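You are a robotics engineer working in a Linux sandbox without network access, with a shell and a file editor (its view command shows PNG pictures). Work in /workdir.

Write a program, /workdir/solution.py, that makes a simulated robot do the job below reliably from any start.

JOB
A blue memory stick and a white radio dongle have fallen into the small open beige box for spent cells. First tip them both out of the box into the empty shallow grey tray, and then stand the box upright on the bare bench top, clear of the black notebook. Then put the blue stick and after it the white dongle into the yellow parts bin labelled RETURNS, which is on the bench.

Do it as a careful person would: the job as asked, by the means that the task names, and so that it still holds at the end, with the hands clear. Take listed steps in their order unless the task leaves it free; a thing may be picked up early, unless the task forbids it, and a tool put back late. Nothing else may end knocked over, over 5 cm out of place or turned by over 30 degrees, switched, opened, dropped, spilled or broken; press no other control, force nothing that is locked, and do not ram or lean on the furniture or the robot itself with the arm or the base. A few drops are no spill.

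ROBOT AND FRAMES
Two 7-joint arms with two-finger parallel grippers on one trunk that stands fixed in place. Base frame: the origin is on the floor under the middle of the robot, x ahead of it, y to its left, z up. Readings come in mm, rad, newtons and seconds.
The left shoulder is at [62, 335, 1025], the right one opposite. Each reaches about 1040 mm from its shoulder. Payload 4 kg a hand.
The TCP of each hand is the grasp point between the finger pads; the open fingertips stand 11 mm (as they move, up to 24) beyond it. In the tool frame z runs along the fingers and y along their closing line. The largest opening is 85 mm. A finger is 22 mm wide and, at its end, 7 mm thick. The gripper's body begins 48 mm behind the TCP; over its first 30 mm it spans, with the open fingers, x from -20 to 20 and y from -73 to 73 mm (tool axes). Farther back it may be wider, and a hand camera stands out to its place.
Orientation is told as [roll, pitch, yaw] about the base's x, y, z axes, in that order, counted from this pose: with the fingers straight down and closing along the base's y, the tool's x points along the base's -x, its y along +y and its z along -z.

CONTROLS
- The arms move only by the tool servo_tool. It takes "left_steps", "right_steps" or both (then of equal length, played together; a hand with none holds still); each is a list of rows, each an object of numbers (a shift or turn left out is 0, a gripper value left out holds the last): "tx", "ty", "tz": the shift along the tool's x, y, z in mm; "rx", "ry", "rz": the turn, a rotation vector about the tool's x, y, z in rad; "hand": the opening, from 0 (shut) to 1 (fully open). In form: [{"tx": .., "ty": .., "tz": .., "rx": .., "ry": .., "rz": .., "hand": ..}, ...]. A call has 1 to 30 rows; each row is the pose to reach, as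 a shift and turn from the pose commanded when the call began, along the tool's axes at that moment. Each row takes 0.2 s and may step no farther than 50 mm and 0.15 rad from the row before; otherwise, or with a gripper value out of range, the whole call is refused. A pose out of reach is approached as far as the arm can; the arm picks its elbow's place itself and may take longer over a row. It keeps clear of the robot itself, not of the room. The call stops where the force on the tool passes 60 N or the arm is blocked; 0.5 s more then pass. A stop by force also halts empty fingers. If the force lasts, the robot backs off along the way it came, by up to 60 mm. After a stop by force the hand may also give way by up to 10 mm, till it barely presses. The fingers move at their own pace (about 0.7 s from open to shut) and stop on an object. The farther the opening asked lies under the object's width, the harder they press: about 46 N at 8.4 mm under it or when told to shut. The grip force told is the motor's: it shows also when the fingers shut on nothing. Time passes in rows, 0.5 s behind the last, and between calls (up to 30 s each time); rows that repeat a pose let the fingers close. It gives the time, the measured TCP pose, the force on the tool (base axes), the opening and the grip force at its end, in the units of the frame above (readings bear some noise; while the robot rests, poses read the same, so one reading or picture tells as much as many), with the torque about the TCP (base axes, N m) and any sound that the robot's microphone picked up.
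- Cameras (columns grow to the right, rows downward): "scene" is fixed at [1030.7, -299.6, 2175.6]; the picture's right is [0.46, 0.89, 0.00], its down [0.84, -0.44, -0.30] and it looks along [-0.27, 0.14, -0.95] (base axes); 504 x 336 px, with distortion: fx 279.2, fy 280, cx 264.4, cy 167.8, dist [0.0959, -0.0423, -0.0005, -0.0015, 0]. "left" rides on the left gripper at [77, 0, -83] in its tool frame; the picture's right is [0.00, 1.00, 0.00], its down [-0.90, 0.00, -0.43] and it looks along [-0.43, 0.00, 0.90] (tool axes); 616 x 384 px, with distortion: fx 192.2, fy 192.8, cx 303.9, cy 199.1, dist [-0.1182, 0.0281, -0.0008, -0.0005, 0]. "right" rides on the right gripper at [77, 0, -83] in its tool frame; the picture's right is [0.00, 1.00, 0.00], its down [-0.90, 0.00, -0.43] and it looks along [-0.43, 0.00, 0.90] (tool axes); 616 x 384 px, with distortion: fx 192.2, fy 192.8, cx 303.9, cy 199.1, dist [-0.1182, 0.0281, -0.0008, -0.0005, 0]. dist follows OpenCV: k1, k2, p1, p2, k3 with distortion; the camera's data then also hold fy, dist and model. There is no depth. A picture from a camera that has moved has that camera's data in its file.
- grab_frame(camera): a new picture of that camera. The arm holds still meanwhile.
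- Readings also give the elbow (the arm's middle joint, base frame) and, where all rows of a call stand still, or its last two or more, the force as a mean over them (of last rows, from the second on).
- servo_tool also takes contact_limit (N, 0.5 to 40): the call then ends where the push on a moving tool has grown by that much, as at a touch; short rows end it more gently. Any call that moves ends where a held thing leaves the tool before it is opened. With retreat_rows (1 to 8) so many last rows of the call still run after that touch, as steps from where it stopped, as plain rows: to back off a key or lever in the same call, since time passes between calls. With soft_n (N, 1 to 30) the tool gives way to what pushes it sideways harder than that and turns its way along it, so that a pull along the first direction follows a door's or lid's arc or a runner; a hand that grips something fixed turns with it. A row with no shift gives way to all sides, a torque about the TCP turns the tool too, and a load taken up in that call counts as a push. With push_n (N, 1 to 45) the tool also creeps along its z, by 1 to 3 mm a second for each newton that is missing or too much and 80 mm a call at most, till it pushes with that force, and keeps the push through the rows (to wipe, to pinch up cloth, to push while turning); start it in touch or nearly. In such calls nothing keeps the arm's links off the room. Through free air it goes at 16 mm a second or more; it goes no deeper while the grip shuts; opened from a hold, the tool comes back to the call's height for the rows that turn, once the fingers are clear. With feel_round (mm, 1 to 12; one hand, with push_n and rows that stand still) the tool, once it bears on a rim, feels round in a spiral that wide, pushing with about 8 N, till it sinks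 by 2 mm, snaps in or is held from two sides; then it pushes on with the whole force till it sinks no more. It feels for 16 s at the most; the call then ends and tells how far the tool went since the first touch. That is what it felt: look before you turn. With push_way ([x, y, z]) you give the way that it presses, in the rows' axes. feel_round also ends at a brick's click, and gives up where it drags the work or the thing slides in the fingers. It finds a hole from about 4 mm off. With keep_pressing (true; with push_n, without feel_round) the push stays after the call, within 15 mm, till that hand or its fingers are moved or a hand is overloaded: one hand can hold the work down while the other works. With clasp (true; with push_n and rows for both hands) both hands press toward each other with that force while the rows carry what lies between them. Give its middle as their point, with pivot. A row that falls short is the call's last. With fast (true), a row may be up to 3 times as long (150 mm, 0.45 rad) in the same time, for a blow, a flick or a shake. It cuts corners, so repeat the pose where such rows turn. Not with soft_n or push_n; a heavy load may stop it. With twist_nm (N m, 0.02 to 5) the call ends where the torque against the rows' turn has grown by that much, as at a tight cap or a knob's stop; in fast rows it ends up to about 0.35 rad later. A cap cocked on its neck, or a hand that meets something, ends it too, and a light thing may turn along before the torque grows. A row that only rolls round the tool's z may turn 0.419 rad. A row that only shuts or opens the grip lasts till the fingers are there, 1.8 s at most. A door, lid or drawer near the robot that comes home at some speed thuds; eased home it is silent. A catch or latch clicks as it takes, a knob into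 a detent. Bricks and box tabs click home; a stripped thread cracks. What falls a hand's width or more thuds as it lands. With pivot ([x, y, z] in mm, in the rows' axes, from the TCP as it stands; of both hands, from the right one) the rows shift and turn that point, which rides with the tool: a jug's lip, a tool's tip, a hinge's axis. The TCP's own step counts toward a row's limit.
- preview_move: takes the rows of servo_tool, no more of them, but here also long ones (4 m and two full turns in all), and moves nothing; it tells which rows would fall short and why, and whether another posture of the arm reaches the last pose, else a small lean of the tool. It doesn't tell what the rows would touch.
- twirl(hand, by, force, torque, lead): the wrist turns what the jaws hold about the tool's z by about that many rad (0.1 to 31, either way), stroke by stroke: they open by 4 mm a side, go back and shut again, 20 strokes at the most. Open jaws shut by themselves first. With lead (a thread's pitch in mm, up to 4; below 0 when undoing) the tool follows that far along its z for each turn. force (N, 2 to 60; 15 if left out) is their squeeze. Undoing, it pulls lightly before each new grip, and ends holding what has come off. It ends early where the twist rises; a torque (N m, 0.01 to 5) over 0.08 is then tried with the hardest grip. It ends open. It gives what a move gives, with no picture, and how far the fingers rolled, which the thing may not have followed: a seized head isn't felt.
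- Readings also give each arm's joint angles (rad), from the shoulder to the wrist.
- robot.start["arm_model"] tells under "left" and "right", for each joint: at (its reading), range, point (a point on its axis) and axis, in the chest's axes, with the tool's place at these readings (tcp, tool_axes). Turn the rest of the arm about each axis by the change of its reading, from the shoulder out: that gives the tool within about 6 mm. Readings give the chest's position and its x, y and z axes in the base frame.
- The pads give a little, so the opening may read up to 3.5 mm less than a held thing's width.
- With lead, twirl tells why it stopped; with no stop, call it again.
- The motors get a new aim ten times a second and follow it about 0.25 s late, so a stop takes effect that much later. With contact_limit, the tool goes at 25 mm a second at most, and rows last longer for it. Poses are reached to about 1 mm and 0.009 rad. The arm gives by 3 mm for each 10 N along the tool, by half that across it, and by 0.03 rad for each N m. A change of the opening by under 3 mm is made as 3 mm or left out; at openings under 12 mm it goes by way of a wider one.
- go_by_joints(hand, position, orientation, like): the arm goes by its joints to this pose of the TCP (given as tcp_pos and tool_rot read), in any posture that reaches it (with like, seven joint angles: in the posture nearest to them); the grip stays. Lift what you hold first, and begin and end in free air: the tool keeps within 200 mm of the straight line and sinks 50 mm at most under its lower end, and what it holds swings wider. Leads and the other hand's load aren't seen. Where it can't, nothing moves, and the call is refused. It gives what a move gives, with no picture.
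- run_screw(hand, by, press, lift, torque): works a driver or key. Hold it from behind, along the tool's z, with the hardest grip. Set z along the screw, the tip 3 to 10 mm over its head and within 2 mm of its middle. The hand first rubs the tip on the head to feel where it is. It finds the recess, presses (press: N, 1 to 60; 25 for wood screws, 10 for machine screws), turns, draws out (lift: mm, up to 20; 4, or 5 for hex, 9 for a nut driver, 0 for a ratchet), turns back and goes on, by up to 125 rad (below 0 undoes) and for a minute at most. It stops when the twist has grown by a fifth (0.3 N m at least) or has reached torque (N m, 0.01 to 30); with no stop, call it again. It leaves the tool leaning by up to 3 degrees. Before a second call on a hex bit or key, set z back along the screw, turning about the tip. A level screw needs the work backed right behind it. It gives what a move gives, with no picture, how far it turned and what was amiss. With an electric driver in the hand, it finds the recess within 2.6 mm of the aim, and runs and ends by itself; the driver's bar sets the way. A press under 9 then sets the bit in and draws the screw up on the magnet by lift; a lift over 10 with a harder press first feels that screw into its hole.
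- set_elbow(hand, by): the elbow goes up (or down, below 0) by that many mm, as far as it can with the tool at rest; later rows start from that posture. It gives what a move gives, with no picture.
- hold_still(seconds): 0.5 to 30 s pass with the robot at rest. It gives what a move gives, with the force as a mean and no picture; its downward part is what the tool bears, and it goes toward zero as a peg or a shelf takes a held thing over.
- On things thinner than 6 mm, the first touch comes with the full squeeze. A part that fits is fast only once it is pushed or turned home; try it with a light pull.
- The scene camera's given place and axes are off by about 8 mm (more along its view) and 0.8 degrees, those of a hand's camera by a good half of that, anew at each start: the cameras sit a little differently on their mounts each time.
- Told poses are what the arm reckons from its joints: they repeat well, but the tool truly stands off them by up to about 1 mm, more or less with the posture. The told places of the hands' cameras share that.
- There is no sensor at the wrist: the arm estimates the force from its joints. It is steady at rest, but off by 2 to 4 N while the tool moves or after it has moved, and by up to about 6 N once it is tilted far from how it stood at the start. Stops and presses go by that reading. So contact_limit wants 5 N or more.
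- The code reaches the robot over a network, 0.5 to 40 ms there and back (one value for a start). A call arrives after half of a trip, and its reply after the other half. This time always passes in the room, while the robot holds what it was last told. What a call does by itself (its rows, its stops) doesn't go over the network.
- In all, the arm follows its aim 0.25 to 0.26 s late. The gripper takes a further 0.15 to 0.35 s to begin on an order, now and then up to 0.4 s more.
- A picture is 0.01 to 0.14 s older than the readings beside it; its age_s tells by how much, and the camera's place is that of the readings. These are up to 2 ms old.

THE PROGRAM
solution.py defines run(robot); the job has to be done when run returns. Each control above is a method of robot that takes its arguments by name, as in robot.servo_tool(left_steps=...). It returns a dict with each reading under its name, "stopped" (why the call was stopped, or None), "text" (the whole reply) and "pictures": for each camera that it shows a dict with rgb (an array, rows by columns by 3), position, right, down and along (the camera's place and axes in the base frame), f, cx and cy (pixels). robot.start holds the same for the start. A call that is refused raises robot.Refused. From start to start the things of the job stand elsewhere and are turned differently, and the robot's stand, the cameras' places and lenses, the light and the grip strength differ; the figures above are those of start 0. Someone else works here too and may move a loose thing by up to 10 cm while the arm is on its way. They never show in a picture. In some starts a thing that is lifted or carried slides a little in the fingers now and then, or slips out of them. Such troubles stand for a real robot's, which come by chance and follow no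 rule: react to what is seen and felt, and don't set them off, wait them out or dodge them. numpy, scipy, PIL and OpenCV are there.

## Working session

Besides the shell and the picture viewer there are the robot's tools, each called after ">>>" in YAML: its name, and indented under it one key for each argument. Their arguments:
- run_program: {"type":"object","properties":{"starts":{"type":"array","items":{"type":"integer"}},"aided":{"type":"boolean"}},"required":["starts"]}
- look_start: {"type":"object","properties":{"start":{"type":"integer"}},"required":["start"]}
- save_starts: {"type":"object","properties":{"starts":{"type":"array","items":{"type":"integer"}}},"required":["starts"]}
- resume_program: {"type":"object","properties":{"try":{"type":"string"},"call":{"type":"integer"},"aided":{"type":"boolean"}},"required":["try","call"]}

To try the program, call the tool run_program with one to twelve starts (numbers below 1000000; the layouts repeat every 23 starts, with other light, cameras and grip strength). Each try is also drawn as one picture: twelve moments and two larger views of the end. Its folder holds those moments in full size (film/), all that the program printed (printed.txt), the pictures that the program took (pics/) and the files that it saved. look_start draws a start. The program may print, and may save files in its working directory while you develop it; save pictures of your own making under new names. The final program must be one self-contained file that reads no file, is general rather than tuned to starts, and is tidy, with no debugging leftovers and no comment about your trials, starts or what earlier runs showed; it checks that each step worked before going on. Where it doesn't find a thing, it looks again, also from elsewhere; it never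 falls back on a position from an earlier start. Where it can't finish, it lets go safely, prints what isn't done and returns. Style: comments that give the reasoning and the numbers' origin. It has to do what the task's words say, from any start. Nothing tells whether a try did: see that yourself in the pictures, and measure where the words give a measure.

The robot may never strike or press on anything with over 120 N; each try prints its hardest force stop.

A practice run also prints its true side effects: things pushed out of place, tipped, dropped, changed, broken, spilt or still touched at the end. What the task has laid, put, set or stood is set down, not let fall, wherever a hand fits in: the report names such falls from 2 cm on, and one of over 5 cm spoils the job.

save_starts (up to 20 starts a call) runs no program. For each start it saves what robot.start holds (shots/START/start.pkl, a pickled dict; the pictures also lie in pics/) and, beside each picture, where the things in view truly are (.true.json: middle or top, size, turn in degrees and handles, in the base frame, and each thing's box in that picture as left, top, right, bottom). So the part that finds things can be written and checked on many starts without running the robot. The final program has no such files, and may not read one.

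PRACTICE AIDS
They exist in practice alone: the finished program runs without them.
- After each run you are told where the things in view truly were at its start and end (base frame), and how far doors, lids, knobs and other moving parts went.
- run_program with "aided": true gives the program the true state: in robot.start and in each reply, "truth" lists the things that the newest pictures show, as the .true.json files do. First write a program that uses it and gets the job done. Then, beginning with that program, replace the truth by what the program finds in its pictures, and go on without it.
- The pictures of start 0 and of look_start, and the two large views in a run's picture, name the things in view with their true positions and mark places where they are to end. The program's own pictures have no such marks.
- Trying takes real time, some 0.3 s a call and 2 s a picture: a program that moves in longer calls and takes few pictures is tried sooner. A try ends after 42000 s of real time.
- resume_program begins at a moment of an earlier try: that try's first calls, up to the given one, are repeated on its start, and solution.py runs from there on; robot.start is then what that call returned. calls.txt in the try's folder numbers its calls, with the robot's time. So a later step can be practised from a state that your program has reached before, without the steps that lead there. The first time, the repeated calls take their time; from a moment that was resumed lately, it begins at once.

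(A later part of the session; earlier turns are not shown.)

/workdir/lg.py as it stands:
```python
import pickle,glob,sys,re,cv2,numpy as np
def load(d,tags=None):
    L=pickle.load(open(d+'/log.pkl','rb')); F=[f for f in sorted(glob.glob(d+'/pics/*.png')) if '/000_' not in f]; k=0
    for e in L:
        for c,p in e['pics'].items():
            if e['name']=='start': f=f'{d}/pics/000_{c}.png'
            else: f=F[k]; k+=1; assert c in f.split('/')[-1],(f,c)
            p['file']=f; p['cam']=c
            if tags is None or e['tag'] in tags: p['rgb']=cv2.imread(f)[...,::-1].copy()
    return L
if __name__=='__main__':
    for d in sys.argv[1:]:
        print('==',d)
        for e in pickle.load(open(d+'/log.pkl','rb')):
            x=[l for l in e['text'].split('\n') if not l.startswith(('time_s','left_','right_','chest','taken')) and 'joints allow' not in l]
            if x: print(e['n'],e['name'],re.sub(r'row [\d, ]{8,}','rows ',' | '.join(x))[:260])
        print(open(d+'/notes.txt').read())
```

```bash
cd /workdir; for s in 26 27 33; do python3 lg.py runs/010_start$s | grep -v inhand | grep -v "force on the tool"| cut -c1-230; done; python3 lg.py runs/010_start29 runs/010_start30 | cut -c1-200; for s in 28 32; do grep -E "grasp|\] w | at " runs/010_start$s/notes.txt | cut -c1-150; done; python3 - <<'E'
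import pickle
for s in (29,30):
  for e in pickle.load(open(f'runs/010_start{s}/log.pkl','rb'))[-9:]:
    if e['name']=='servo_tool': st=e['state']; print(s,e['n'],st['time_s'],st['left_tcp_pos'],st['left_tool_rot'],st['left_grip_width'],st['left_grasp_force'],e['truth']['spent cell box']['centre'])
E
grep -h "place\|down" runs/010*/notes.txt | sed 's/stopped in.*got/S/' | tr '\n' ';' | cut -c1-1800
```

```text
== runs/010_start26
44 preview_move left hand would fall short: rows (row 28: joint 4 at its end (1 is at the shoulder); short by 8.0 mm and 0.157 rad; no clear posture reaches the last pose from here; it does with the tool turned by [0.052, 0.122, 0
45 preview_move left hand would fall short: rows (row 28: joint 4 at its end (1 is at the shoulder); short by 9.0 mm and 0.209 rad; no clear posture reaches the last pose from here; it does with the tool turned by [0.052, 0.122, 0
46 preview_move left hand would fall short: rows (row 28: joint 4 at its end (1 is at the shoulder); short by 9.0 mm and 0.192 rad; no clear posture reaches the last pose from here; it does with the tool turned by [0.052, 0.122, 0
47 preview_move left hand would fall short: rows (row 27: the arm would meet the robot's body; short by 6.0 mm and 0.07 rad; no clear posture reaches the last pose from here; it does with the tool turned by [0.052, 0.122, 0.227] r
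63 servo_tool left hand out of reach, approached as far as the arm can: row 8 (row 8: joint 4 at its end (1 is at the shoulder); short by 3.0 mm and 0.0 rad)
71 preview_move left hand would fall short: rows (row 23: joint 6, 7 at its end (1 is at the shoulder); short by 5.0 mm and 0.157 rad; another posture of the arm reaches the last pose)
72 preview_move left hand would fall short: rows (row 23: joint 6, 7 at its end (1 is at the shoulder); short by 5.0 mm and 0.227 rad; another posture of the arm reaches the last pose)
73 preview_move left hand would fall short: rows (row 22: joint 6, 7 at its end (1 is at the shoulder); short by 6.0 mm and 0.244 rad; another posture of the arm reaches the last pose)
74 preview_move left hand would fall short: rows (row 20: joint 6, 7 at its end (1 is at the shoulder); short by 3.0 mm and 0.07 rad; another posture of the arm reaches the last pose)
[50] pour 200 38 15.43
[63] down None [502.11, 379.1, 910.08]
cpu 2

== runs/010_start27
43 preview_move left hand would fall short: row 29, 30 (row 29: joint 6, 7 at its end (1 is at the shoulder); short by 5.0 mm and 0.07 rad; another posture of the arm reaches the last pose)
44 preview_move left hand would fall short: row 29, 30 (row 29: joint 6, 7 at its end (1 is at the shoulder); short by 5.0 mm and 0.07 rad; another posture of the arm reaches the last pose)
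52 servo_tool left hand out of reach, approached as far as the arm can: row 19 (row 19: joint 6, 7 at its end (1 is at the shoulder); short by 4.0 mm and 0.035 rad)
54 servo_tool left hand out of reach, approached as far as the arm can: row 1 (row 1: joint 6, 7 at its end (1 is at the shoulder); short by 2.0 mm and 0.052 rad)
56 preview_move left hand would fall short: rows (row 4: joint 6, 7 at its end (1 is at the shoulder); short by 15.0 mm and 0.087 rad; another posture of the arm reaches the last pose)
57 preview_move left hand would fall short: rows (row 7: joint 6, 7 at its end (1 is at the shoulder); short by 19.0 mm and 0.105 rad; another posture of the arm reaches the last pose)
58 preview_move left hand would fall short: rows (row 18: joint 3, 7 at its end (1 is at the shoulder); short by 19.0 mm and 0.105 rad; another posture of the arm reaches the last pose)
59 preview_move left hand would fall short: rows (row 22: joint 3, 7 at its end (1 is at the shoulder); short by 11.0 mm and 0.052 rad; another posture of the arm reaches the last pose)
[47] pour 80 -38 26.57
cpu 1

== runs/010_start33
30 preview_move left hand would fall short: rows (row 13: joint 1, 7 at its end (1 is at the shoulder); short by 6.0 mm and 0.087 rad; another posture of the arm reaches the last pose)
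31 preview_move left hand would fall short: rows (row 13: joint 1, 7 at its end (1 is at the shoulder); short by 7.0 mm and 0.087 rad; another posture of the arm reaches the last pose)
32 preview_move left hand would fall short: rows (row 1: joint 1 at its end (1 is at the shoulder); short by 16.0 mm and 0.0 rad; another posture of the arm reaches the last pose)
33 preview_move left hand would fall short: rows (row 1: joint 1 at its end (1 is at the shoulder); short by 18.0 mm and 0.017 rad; another posture of the arm reaches the last pose)

cpu 1

== runs/010_start29
55 servo_tool stopped in row 16 (left hand): the held thing left the tool; the commanded pose is now the measured one
[40] inhand [-5.65, 0.06, 19.29] 0 70.1
[42] inhand [-5.41, 0.49, 19.54] 1 70.1
[45] pour 90 -38 5.0
[46] inhand [-5.85, -0.19, 18.91] 76 70.1
[49] inhand [-5.77, -0.2, 18.91] 90 70.1
[51] inhand [-5.49, -0.13, 18.9] 128 70.1
[53] inhand [-5.04, 0.58, 19.65] 80 70.1
cpu 1

== runs/010_start30
44 preview_move left hand would fall short: row 30 (row 30: joint 6, 7 at its end (1 is at the shoulder); short by 5.0 mm and 0.07 rad; another posture of the arm reaches the last pose)
45 preview_move left hand would fall short: row 30 (row 30: joint 6, 7 at its end (1 is at the shoulder); short by 5.0 mm and 0.07 rad; another posture of the arm reaches the last pose)
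46 preview_move left hand would fall short: row 30 (row 30: joint 6, 7 at its end (1 is at the shoulder); short by 5.0 mm and 0.07 rad; another posture of the arm reaches the last pose)
47 preview_move left hand would fall short: row 30 (row 30: joint 6, 7 at its end (1 is at the shoulder); short by 5.0 mm and 0.07 rad; another posture of the arm reaches the last pose)
60 servo_tool heard: thud | stopped in row 30 (left hand): the held thing left the tool; the commanded pose is now the measured one
[40] inhand [-3.58, 0.26, 19.84] 0 70.0
[42] inhand [-4.03, -0.1, 20.41] 0 70.0
[50] pour 190 38 26.76
[51] inhand [0.69, 0.34, 25.32] 78 70.0
[54] inhand [1.25, -0.12, 24.87] 93 70.0
[56] inhand [0.52, -0.52, 24.45] 131 70.0
[58] inhand [0.49, -0.47, 24.82] 83 70.0
cpu 2

[82] grasp stick 9.72 2.0 22.0 18.0
[88] at stopped in row 7 (right hand): the force on the tool changed by as much as was asked; the commanded pose now lies on the row's line, as far al
[90] w 0.0 [0.07, 0.5, 32.0]
[118] grasp dongle 10.5 3.5 18.0 9.0
[124] at stopped in row 8 (right hand): the force on the tool changed by as much as was asked; the commanded pose now lies on the row's line, as far a
[126] w 0.0 [0.71, -0.11, 33.3]
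[80] grasp stick 12.72 6.5 31.0 18.0
[86] at None [424.0, -28.9, 940.3] [424.0, -29.0, 940.1]
[88] w 18.0 [0.05, -0.15, 22.5]
[117] grasp dongle 13.2 6.5 22.0 9.0
[123] at stopped in row 5 (right hand): the force on the tool changed by as much as was asked; the commanded pose now lies on the row's line, as far a
[125] w 0.0 [-1.07, 2.75, 33.71]
29 50 70.6 [520.8, -52.1, 992.3] [-1.399, 1.058, 0.645] 70.1 36.1 [532.0, -67.0, 986.0]
29 52 74.9 [520.1, -106.9, 1051.0] [-0.716, 0.372, 1.127] 70.1 35.7 [531.0, -113.0, 1035.0]
29 55 78.6 [487.7, 354.6, 1049.2] [-0.093, -0.843, 0.347] 50.6 0.2 [513.0, 283.0, 953.0]
30 55 77.3 [512.6, 11.9, 989.8] [1.403, 1.058, -2.033] 70.0 37.0 [536.0, 5.0, 988.0]
30 57 81.7 [567.8, 21.7, 1052.6] [0.712, 0.374, -2.529] 70.0 37.9 [583.0, 13.0, 1035.0]
30 60 89.1 [485.9, 426.3, 1051.5] [0.002, -0.874, 0.239] 50.4 0.0 [504.0, 415.0, 940.0]
[58] down S [600.15, 380.16, 910.58];[92] place 4.89 [-60.0, 24.0, 31.0, 0.14, 0.22, -1.13];[96] down S [568.2, -256.4, 943.8];[128] place 4.89 [0.0, -24.0, 31.0, -0.14, 0.22, 1.13];[132] down S [521.0, -317.1, 944.0];[60] down S [550.5, 330.56, 911.88];[94] place 6.12 [-30.0, -30.0, 31.0, -0.25, 0.16, 2.0];[98] down S [584.9, -289.1, 941.8];[131] place 4.61 [-30.0, 18.0, 31.0, 0.11, 0.23, -0.87];[135] down S [536.2, -292.1, 942.6];[63] down None [502.11, 379.1, 910.08];[60] down S [551.02, 380.36, 910.3];[94] place 4.89 [30.0, -24.0, 31.0, -0.25, 0.16, 2.0];[98] down S [468.1, -337.2, 939.3];[130] place 4.61 [30.0, -12.0, 31.0, -0.28, 0.13, 2.26];[134] down S [457.9, -342.6, 939.2];[60] down S [501.67, 379.66, 909.9];[94] place 6.12 [30.0, 30.0, 31.0, 0.25, 0.16, -2.0];[98] down S [446.9, -406.2, 940.1];[130] place 4.89 [30.0, -24.0, 31.0, -0.25, 0.16, 2.0];[134] down S [404.6, -374.3, 944.0];[58] down S [501.28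, 330.56, 912.81];[93] place 4.89 [-30.0, -24.0, 31.0, -0.14, 0.22, 1.13];[97] down S [479.9, -501.6, 945.7];[129] place 4.89 [-60.0, 24.0, 31.0, 0.14, 0.22, -1.13];[133] down S [447.2, -547.8, 939.8];[60] down None [502.08, 380.0, 910.43];[95] place 6.12 [-30.0, 30.0, 31.0, 0.14, 0.22, -1.13];[99] down S [528.8, -171.8, 940.4];[131] place 4.89 [30.0, -24.0, 31.0, -0.25, 0.16, 2.0];[135] down S [476.0, -233.7, 943.6];
```

```bash
cd /workdir; python3 - <<'E'
import pickle
for s,h,a,b in ((33,'left',0,40),(26,'left',55,75),(27,'left',38,60)):
  for e in pickle.load(open(f'runs/010_start{s}/log.pkl','rb')):
    if e['name'] in('servo_tool','start') and a<=e['n']<=b and (e['n']<3 or e['n']>17): st=e['state']; print(s,e['n'],st[h+'_tcp_pos'],st[h+'_tool_rot'],st[h+'_joint angles'],st[h+'_elbow'][2])
import glob,numpy as np
for d in sorted(glob.glob('runs/010*')):
    J=[e['state'] for e in pickle.load(open(d+'/log.pkl','rb')) if e['name']=='servo_tool']
    if J: print(d[-2:],*[(np.min([j[h+'_joint angles'][:3] for j in J],0).round(1).tolist(),np.max([j[h+'_joint angles'][:3] for j in J],0).round(1).tolist()) for h in('left','right')])
E
```

```text
33 0 [318.8, 199.2, 1226.0] [0.002, 0.0, -0.002] [1.901, -0.183, 1.164, 1.332, 0.178, 1.878, 2.454] 1439.7
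33 2 [429.8, 470.1, 1140.4] [-0.004, 0.0, 1.046] [1.847, -0.417, 1.752, 1.367, 0.412, 1.681, 2.068] 1412.0
33 18 [501.2, 199.5, 1129.4] [0.001, -0.084, 0.0] [2.649, -0.581, 1.705, 1.276, 0.648, 1.688, 2.346] 1380.0
33 21 [519.6, 311.0, 1110.2] [0.002, 0.001, 1.573] [2.552, -0.482, 2.128, 1.243, 0.403, 1.625, 1.223] 1400.0
33 24 [439.3, 220.0, 1119.7] [0.0, 0.353, -3.138] [2.51, 0.115, 2.306, 1.749, -0.012, 1.124, -0.215] 1441.9
33 27 [500.1, 79.0, 1109.5] [-0.002, 0.0, -1.834] [3.061, -0.785, 1.682, 1.058, 0.819, 1.854, -2.349] 1327.0
26 55 [403.8, 42.3, 993.5] [1.398, 1.054, -1.868] [1.489, 0.754, 0.11, 2.527, -1.243, -1.457, -0.663] 1331.1
26 57 [456.9, 61.4, 1051.0] [0.712, 0.375, -2.351] [1.009, 0.014, 0.244, 2.152, -2.255, -0.349, 0.976] 1445.1
26 60 [485.6, 377.6, 973.2] [0.005, -0.871, 0.256] [0.311, 0.087, 0.264, 2.527, -0.63, -0.382, -2.763] 1443.9
26 62 [486.7, 376.7, 954.6] [0.0, -0.873, 0.266] [-0.761, 0.316, -1.004, 2.531, -0.918, -0.7, -2.459] 1426.2
26 63 [488.3, 375.8, 948.7] [0.002, -0.876, 0.261] [-0.923, 0.719, -1.497, 2.536, -1.134, -1.19, -2.178] 1346.1
26 65 [488.1, 375.8, 948.6] [0.002, -0.876, 0.26] [-0.922, 0.717, -1.496, 2.536, -1.134, -1.189, -2.182] 1346.0
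26 66 [447.8, 365.0, 1006.7] [-0.002, -0.864, 0.264] [-1.26, 0.552, -1.913, 2.503, -1.459, -1.056, -1.976] 1386.1
26 69 [515.2, 383.6, 1060.6] [0.0, -0.002, 0.257] [-0.815, 0.831, -1.59, 1.344, -2.293, -1.737, -0.855] 1313.0
27 40 [515.7, 248.9, 996.0] [0.004, -0.878, 0.002] [1.47, 0.92, 1.979, 2.417, -1.745, 0.969, -1.754] 1274.8
27 46 [512.0, 120.5, 1108.7] [0.524, 0.492, -2.738] [1.859, 0.347, 1.878, 1.922, -0.867, 0.805, 0.115] 1417.9
27 47 [508.9, 17.1, 1028.6] [-0.663, 0.295, 0.976] [1.112, 0.302, 0.887, 1.934, -1.133, 0.707, 2.543] 1424.9
27 50 [510.3, 30.5, 995.7] [-0.796, 0.53, 0.918] [0.829, 0.426, 0.806, 2.1, -1.628, 0.995, 3.054] 1405.9
27 52 [516.4, 55.4, 998.2] [-1.063, 0.867, 0.747] [0.812, 0.988, 1.323, 2.173, -1.976, 2.058, 3.054] 1251.9
27 54 [517.3, 55.1, 998.7] [-1.082, 0.882, 0.733] [0.794, 0.976, 1.288, 2.171, -1.977, 2.049, 3.063] 1255.2
23 ([-0.4, -0.1, -0.2], [1.1, 0.9, 0.9]) ([-0.1, 0.0, -0.1], [0.9, 1.0, 0.5])
25 ([-0.3, -0.0, -0.4], [1.0, 0.8, 1.1]) ([-0.1, 0.0, -0.1], [1.0, 0.8, 1.1])
26 ([-1.3, 0.0, -1.9], [2.5, 0.8, 2.2]) ([-0.1, 0.0, -0.0], [0.9, 0.6, 0.6])
27 ([0.4, 0.3, 0.8], [1.9, 1.0, 2.2]) ([-0.1, 0.0, -0.0], [0.9, 0.6, 0.6])
28 ([-0.3, -0.1, -1.1], [0.8, 1.2, 0.9]) ([-0.1, 0.0, -0.0], [0.9, 0.8, 0.7])
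29 ([-0.4, -0.1, -1.1], [1.2, 1.2, 1.1]) ([-0.1, 0.0, -0.1], [0.9, 0.6, 0.5])
30 ([-3.1, -0.2, -2.8], [1.1, 1.1, 1.1]) ([-0.1, 0.0, 0.0], [1.0, 0.6, 0.6])
31 ([-1.4, -0.2, -1.9], [1.2, 0.8, 1.1]) ([-0.2, 0.0, -0.2], [1.5, 0.7, 1.5])
32 ([-1.7, -0.6, -1.5], [1.3, 1.5, 1.2]) ([-0.1, 0.0, -0.3], [1.6, 0.7, 1.4])
33 ([1.8, -0.8, 1.7], [3.1, 0.1, 2.3]) ([-0.1, 0.0, -0.0], [1.0, 0.6, 0.6])
34 ([-1.3, -0.1, -1.9], [1.2, 0.8, 1.0]) ([-0.2, 0.0, -0.8], [0.9, 0.8, 0.5])
```

```bash
cd /workdir && ls && wc -l src/* && cat src/a_base.py src/c_motion.py
```

```text
cam.py
devlib.py
exp1.py
exp2.py
exp3.py
lg.py
m1.png
m2.png
mont.py
pics
runs
shots
solution.py
src
start0
tl.py
tr.py
  106 src/a_base.py
  128 src/aided.py
  226 src/c_motion.py
   40 src/d_plan.py
   29 src/z_spy.py
  529 total
import cv2
import numpy as np
from scipy import ndimage, optimize
from scipy.spatial.transform import Rotation

# ---------------------------------------------------------------------------------------------
# The things, in mm. A thing's frame lies in the middle of its foot (stick and dongle: in the
# middle of the plastic body), with x along its length and z up.
# ---------------------------------------------------------------------------------------------
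BOX = np.array([90.0, 70.0, 60.0])
TRAY = np.array([120.0, 90.0, 14.0])
BIN = np.array([235.0, 150.0, 125.0])
NOTEBOOK = np.array([210.0, 155.0, 13.0])
BODY = {"stick": np.array([40.0, 18.0, 8.0]), "dongle": np.array([38.0, 19.0, 9.0])}
PLUG = np.array([12.0, 12.0, 4.5])          # a USB-A plug, on the body's +x end
TRAY_FLOOR, TRAY_WALL = 4.0, 2.5            # thicknesses
BOX_FLOOR = 4.0
BIN_FLOOR, BIN_WALL = 4.0, 8.0              # the wall is reckoned with its ribs
BIN_FRONT = 65.0                            # height of the low, labelled end (at -x)
BIN_LEDGE = 16.0                            # the hanging ledge on the high end reaches in so far

# ---------------------------------------------------------------------------------------------
# The robot
# ---------------------------------------------------------------------------------------------
SIDE = {"left": 1.0, "right": -1.0}
SHOULDER = {hand: np.array([62.0, 335.0 * side, 1025.0]) for hand, side in SIDE.items()}
WRIST_BACK = 310.0      # from the TCP back to the wrist's bending joint (arm_model)
ARM_REACH = 722.0       # shoulder to that joint: 421 + 314 (arm_model), less a little bend
FULL_OPEN = 85.0
FINGER = np.array([22.0, 7.5])              # a fingertip's width and thickness


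# ---------------------------------------------------------------------------------------------
# Poses are 4 x 4 matrices; angles are in degrees.
# ---------------------------------------------------------------------------------------------
def frame(position=(0, 0, 0), axes=np.eye(3)):
    pose = np.eye(4)
    pose[:3, :3], pose[:3, 3] = axes, position
    return pose


def shift(x=0.0, y=0.0, z=0.0):
    return frame((x, y, z))


def turn(axis, degrees):
    return frame(axes=Rotation.from_euler(axis, degrees, degrees=True).as_matrix())


def nudge(six):
    """The pose of a shift (mm) and a rotation vector (rad)."""
    return frame(six[:3], cv2.Rodrigues(np.asarray(six[3:], float))[0])


def six_of(pose):
    return np.r_[pose[:3, 3], Rotation.from_matrix(pose[:3, :3]).as_rotvec()]


def inverse(pose):
    return frame(-pose[:3, :3].T @ pose[:3, 3], pose[:3, :3].T)


def apply(pose, points):
    return np.asarray(points, float) @ pose[:3, :3].T + pose[:3, 3]


def level(x, y, z, yaw=0.0):
    return shift(x, y, z) @ turn("z", yaw)


def yaw_of(pose):
    return np.degrees(np.arctan2(pose[1, 0], pose[0, 0]))


def apart(a, b):
    """Distance (mm) and angle (degrees) between two poses."""
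    six = six_of(inverse(a) @ b)
    return np.linalg.norm(six[:3]), np.degrees(np.linalg.norm(six[3:]))


def wrap(degrees, period=360.0):
    return (degrees + period / 2) % period - period / 2


DOWN = frame(axes=np.diag([-1.0, 1.0, -1.0]))       # the tool with its fingers straight down


def tool(position, yaw, pitch=0.0):
    """A tool pose. With a pitch above 0 the fingers swing under the camera, which rises."""
    return level(*position, yaw) @ turn("y", pitch) @ DOWN


def corners(size, middle=(0, 0, 0)):
    signs = np.array([[x, y, z] for x in (-1, 1) for y in (-1, 1) for z in (-1, 1)])
    return signs * np.asarray(size) / 2 + middle


def skin(size, middle=(0, 0, 0), gap=8.0):
    """Points all over the faces of a block."""
    axes = [np.linspace(-s / 2, s / 2, int(np.ceil(s / gap)) + 1) for s in size]
    points = np.stack(np.meshgrid(*axes), -1).reshape(-1, 3)
    return points[(np.abs(points) >= np.asarray(size) / 2 - 1e-6).any(1)] + middle


class Trouble(Exception):
    """A step can't be done; the text tells why."""


# ---------------------------------------------------------------------------------------------
# Room for the hand
# ---------------------------------------------------------------------------------------------
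def tip_length(opening):
    """How far the fingertips stand beyond the TCP: they swing on 57 mm links, from 11 mm when
    open to 24 mm when nearly shut."""
    return min(24.3, np.sqrt(57.15 ** 2 - (opening / 2 - 4.9) ** 2) - 32.0)


def hand_points(opening):
    """Points on the outside of hand and wrist in the tool frame, measured from side views."""
    tip, half = tip_length(opening), opening / 2
    parts = []
    for side in (-1, 1):
        parts.append(skin((*FINGER, 37), (0, side * (half + FINGER[1] / 2), tip - 18.5)))
        # The outer link runs from the finger's root out to the knuckle.
        root, knuckle = (half + 24, tip - 44), (63 + 0.125 * opening, -72)
        for y, z in np.linspace(root, knuckle, 9):
            parts.append([[x, side * y, z] for x in (-14, 0, 14)])
        parts.append([[x, side * y, -82] for x in (-14, 14) for y in (45, 58)])
    parts.append(skin((40, 76, 52), (0, 0, -74), 19))                    # palm
    parts.append(skin((22, 30, 40), (-45, 0, -101)))                     # block facing the camera
    parts.append(apply(shift(80, 0, -98) @ turn("y", -25), skin((27, 28, 27), gap=7)))  # camera
    parts.append(skin((45, 92, 28), (63, 0, -162), 16))                  # housing on the wrist
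    angles = np.radians(np.arange(0, 360, 30))
    for back, radius in [(b, 39) for b in range(100, 240, 20)] + [(b, 55) for b in (260, 310, 350)]:
        parts.append(np.c_[radius * np.cos(angles), radius * np.sin(angles), np.full(12, -back)])
    return np.vstack(parts)


def block(pose, size, foot=(0, 0, 0)):
    """An obstacle: a block that stands at `foot` in the frame `pose`."""
    return inverse(pose @ shift(*foot) @ shift(z=size[2] / 2)), np.asarray(size) / 2


def walls(pose, size, thickness):
    length, width, height = size
    x, y = (length - thickness) / 2, (width - thickness) / 2
    return ([block(pose, (length, thickness, height), (0, s * y, 0)) for s in (-1, 1)]
            + [block(pose, (thickness, width, height), (s * x, 0, 0)) for s in (-1, 1)])


def bin_walls(pose):
    return walls(pose, BIN, BIN_WALL)[:2] + [
        block(pose, (BIN_WALL, BIN[1], BIN_FRONT), ((BIN_WALL - BIN[0]) / 2, 0, 0)),
        block(pose, (BIN_LEDGE, BIN[1], BIN[2]), ((BIN[0] - BIN_LEDGE) / 2, 0, 0))]


def gaps(points, blocks):
    """Each point's distance from the nearest block, below 0 inside one."""
    nearest = np.full(np.shape(points)[:-1], np.inf)
    for into, half in blocks:
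        beyond = np.abs(apply(into, points)) - half
        outside = np.linalg.norm(np.maximum(beyond, 0), axis=-1)
        nearest = np.minimum(nearest, outside + np.minimum(beyond.max(-1), 0))
    return nearest


def clearances(poses, points, blocks):
    """For each pose, the least gap between the points that ride on it and the blocks."""
    poses = np.asarray(poses)
    placed = points @ poses[:, :3, :3].transpose(0, 2, 1) + poses[:, None, :3, 3]
    return gaps(placed, blocks).min(1)


# ---------------------------------------------------------------------------------------------
# Moving the arms
# ---------------------------------------------------------------------------------------------
ROW_MM, ROW_DEGREES = 35.0, 7.0     # a row may step 50 mm and 8.6 degrees
CALL_ROWS = 30


def swing_and_yaw(pose):
    """Splits a tool's orientation into a yaw and, after it, a lean (rotation vector)."""
    fingers = pose[:3, 2]
    axis = np.cross([0, 0, -1.0], fingers)
    sine = np.linalg.norm(axis)
    swing = axis * np.arctan2(sine, -fingers[2]) / max(sine, 1e-9)
    return swing, yaw_of(nudge(np.r_[0, 0, 0, -swing]) @ pose @ DOWN)


def wrist_offset(hand, pose):
    return pose[:3, 3] - WRIST_BACK * pose[:3, 2] - SHOULDER[hand]


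def within_reach(hand, pose):
    """The pose, drawn in level toward the shoulder as far as the arm's length demands."""
    offset = wrist_offset(hand, pose)
    radius = np.hypot(*offset[:2])
    excess = radius - np.sqrt(max(ARM_REACH ** 2 - offset[2] ** 2, 0))
    return shift(*(-offset[:2] / radius * max(excess, 0))) @ pose


def line(start, end, step=ROW_MM, angle=ROW_DEGREES):
    """Rows from start (left out) to end: straight, and turning the short way."""
    six = six_of(inverse(start) @ end)
    distance, degrees = apart(start, end)
    count = int(np.ceil(max(distance / step, degrees / angle, 1e-6)))
    return [start @ nudge(six * k / count) for k in range(1, count + 1)]


def chain(poses, step=ROW_MM, angle=ROW_DEGREES):
    return [row for a, b in zip(poses, poses[1:]) for row in line(a, b, step, angle)]


class Arms:
    """The robot's readings and its moves, in poses of the base frame."""

    def __init__(self, robot):
        self.robot = robot
        self.readings = robot.start

    def pose(self, hand):
        axes = Rotation.from_euler("xyz", self.readings[hand + "_tool_rot"]).as_matrix()
        return frame(self.readings[hand + "_tcp_pos"], axes) @ DOWN

    def opening(self, hand):
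        return float(np.clip(self.readings[hand + "_grip_width"], 0, FULL_OPEN))

    def _sixes(self, hand, poses):
        """The poses as shifts and turns from the tool's own. The turns run on past half a turn,
        since the robot goes from row to row by their difference."""
        back, sixes = inverse(self.pose(hand)), [np.zeros(6)]
        for pose in poses:
            six = six_of(back @ pose)
            other = six[3:] * (1 - 2 * np.pi / max(np.linalg.norm(six[3:]), 1e-9))
            six[3:] = min(six[3:], other, key=lambda v: np.linalg.norm(v - sixes[-1][3:]))
            sixes.append(six)
        return sixes

    @staticmethod
    def _steps(hand, sixes):
        names = ("tx", "ty", "tz", "rx", "ry", "rz")
        return {hand + "_steps": [dict(zip(names, map(float, six))) for six in sixes]}

    def can_follow(self, hand, rows):
        """Asks the robot whether every row is in reach. A preview takes long rows, too."""
        sixes = self._sixes(hand, rows)
        picked = np.unique(np.linspace(1, len(rows), CALL_ROWS).round().astype(int))
        try:
            reply = self.robot.preview_move(**self._steps(hand, [sixes[k] for k in picked]))
        except self.robot.Refused:
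            return False
        return "fall short" not in reply["text"]

    def follow(self, hand, rows, **options):
        """Runs the rows and one more at rest; gives the reason if the robot stopped early."""
        rows = list(rows) + [rows[-1]]
        while rows:
            sixes, steps, done = self._sixes(hand, rows), [], 0
            for a, b in zip(sixes, sixes[1:]):
                size = max(np.linalg.norm((b - a)[:3]) / 49, np.linalg.norm((b - a)[3:]) / 0.148)
                parts = list(np.linspace(a, b, int(size) + 2)[1:])
                if steps and len(steps) + len(parts) > CALL_ROWS:
                    break
                steps, done = steps + parts, done + 1
            rows = rows[done:]
            self.readings = self.robot.servo_tool(**self._steps(hand, steps), **options)
            if self.readings["stopped"]:
                return self.readings["stopped"]
        return None

    def straight(self, hand, goal, step=ROW_MM, **options):
        return self.follow(hand, line(self.pose(hand), goal, step), **options)

    def grip(self, hand, opening):
        """Drives the fingers toward an opening (mm) and gives the one that they reach."""
        row = {"hand": float(np.clip(opening / FULL_OPEN, 0, 1))}
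        self.readings = self.robot.servo_tool(**{hand + "_steps": [row, row]})
        return self.opening(hand)

    def wound_yaws(self, hand, pose):
        """The yaws at which the last joint can give this orientation, the likelier first. That
        joint turns 350 degrees; its gap lies where the camera faces the shoulder."""
        offset = wrist_offset(hand, pose)
        middle = np.degrees(np.arctan2(offset[1], offset[0])) + 180 * SIDE[hand]
        off = wrap(swing_and_yaw(pose)[1] - middle)
        return [middle + off] + ([middle + off - 360 * np.sign(off)] if abs(off) > 150 else [])

    def wound_yaw_now(self, hand):
        pose = self.pose(hand)
        offset = wrist_offset(hand, pose)
        last_joint = np.degrees(self.readings[hand + "_joint angles"][6])
        expected = np.degrees(np.arctan2(offset[1], offset[0])) + SIDE[hand] * (180 - last_joint)
        return expected + wrap(swing_and_yaw(pose)[1] - expected)

    def ways(self, hand, goal):
        """Ways to the goal, as rows: straight first, then over ever higher cruising levels."""
        start = self.pose(hand)
        (swing0, _), (swing1, _) = swing_and_yaw(start), swing_and_yaw(goal)
        yaw0 = self.wound_yaw_now(hand)
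        for yaw1 in sorted(self.wound_yaws(hand, goal), key=lambda yaw: abs(yaw - yaw0)):
            top = max(start[2, 3], goal[2, 3])
            for height in [None] + [top + rise for rise in (0, 40, 80, 130, 180)]:
                a, b = start[:3, 3].copy(), goal[:3, 3].copy()
                if height is not None:
                    a[2] = b[2] = height
                turning = abs(yaw1 - yaw0) + np.degrees(np.linalg.norm(swing1 - swing0))
                count = int(np.ceil(max(np.linalg.norm(b - a) / ROW_MM, turning / ROW_DEGREES, 1)))
                cruise = []
                for t in np.linspace(0, 1, count + 1):
                    lean = nudge(np.r_[a + t * (b - a), swing0 + t * (swing1 - swing0)])
                    pose = lean @ turn("z", yaw0 + t * (yaw1 - yaw0)) @ DOWN
                    cruise.append(pose if height is None else within_reach(hand, pose))
                marks = [start] + [pose for pose in cruise if min(
                    sum(apart(pose, start)), sum(apart(pose, goal))) > 0.5] + [goal]
                yield chain(marks, ROW_MM + 5, ROW_DEGREES + 0.8)

    def route(self, hand, goal, points, blocks, then=(), margin=15.0):
        """The first way to the goal that keeps the points off the blocks and that the arm can
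        follow, with the rows `then` after it; None if there is none."""
        start = self.pose(hand)
        # Where the way begins or ends near a block, it need only keep that much room.
        ends = [min(margin, *clearances([start, goal], points, [b]) - 2.0) for b in blocks]
        asked = 0
        for rows in self.ways(hand, goal):
            dense = chain([start] + rows, 12.0, 4.0)
            if all(clearances(dense, points, [b]).min() >= end for b, end in zip(blocks, ends)):
                if self.can_follow(hand, rows + list(then)):
                    return rows
                asked += 1
                if asked == 4:
                    break
        return None
```

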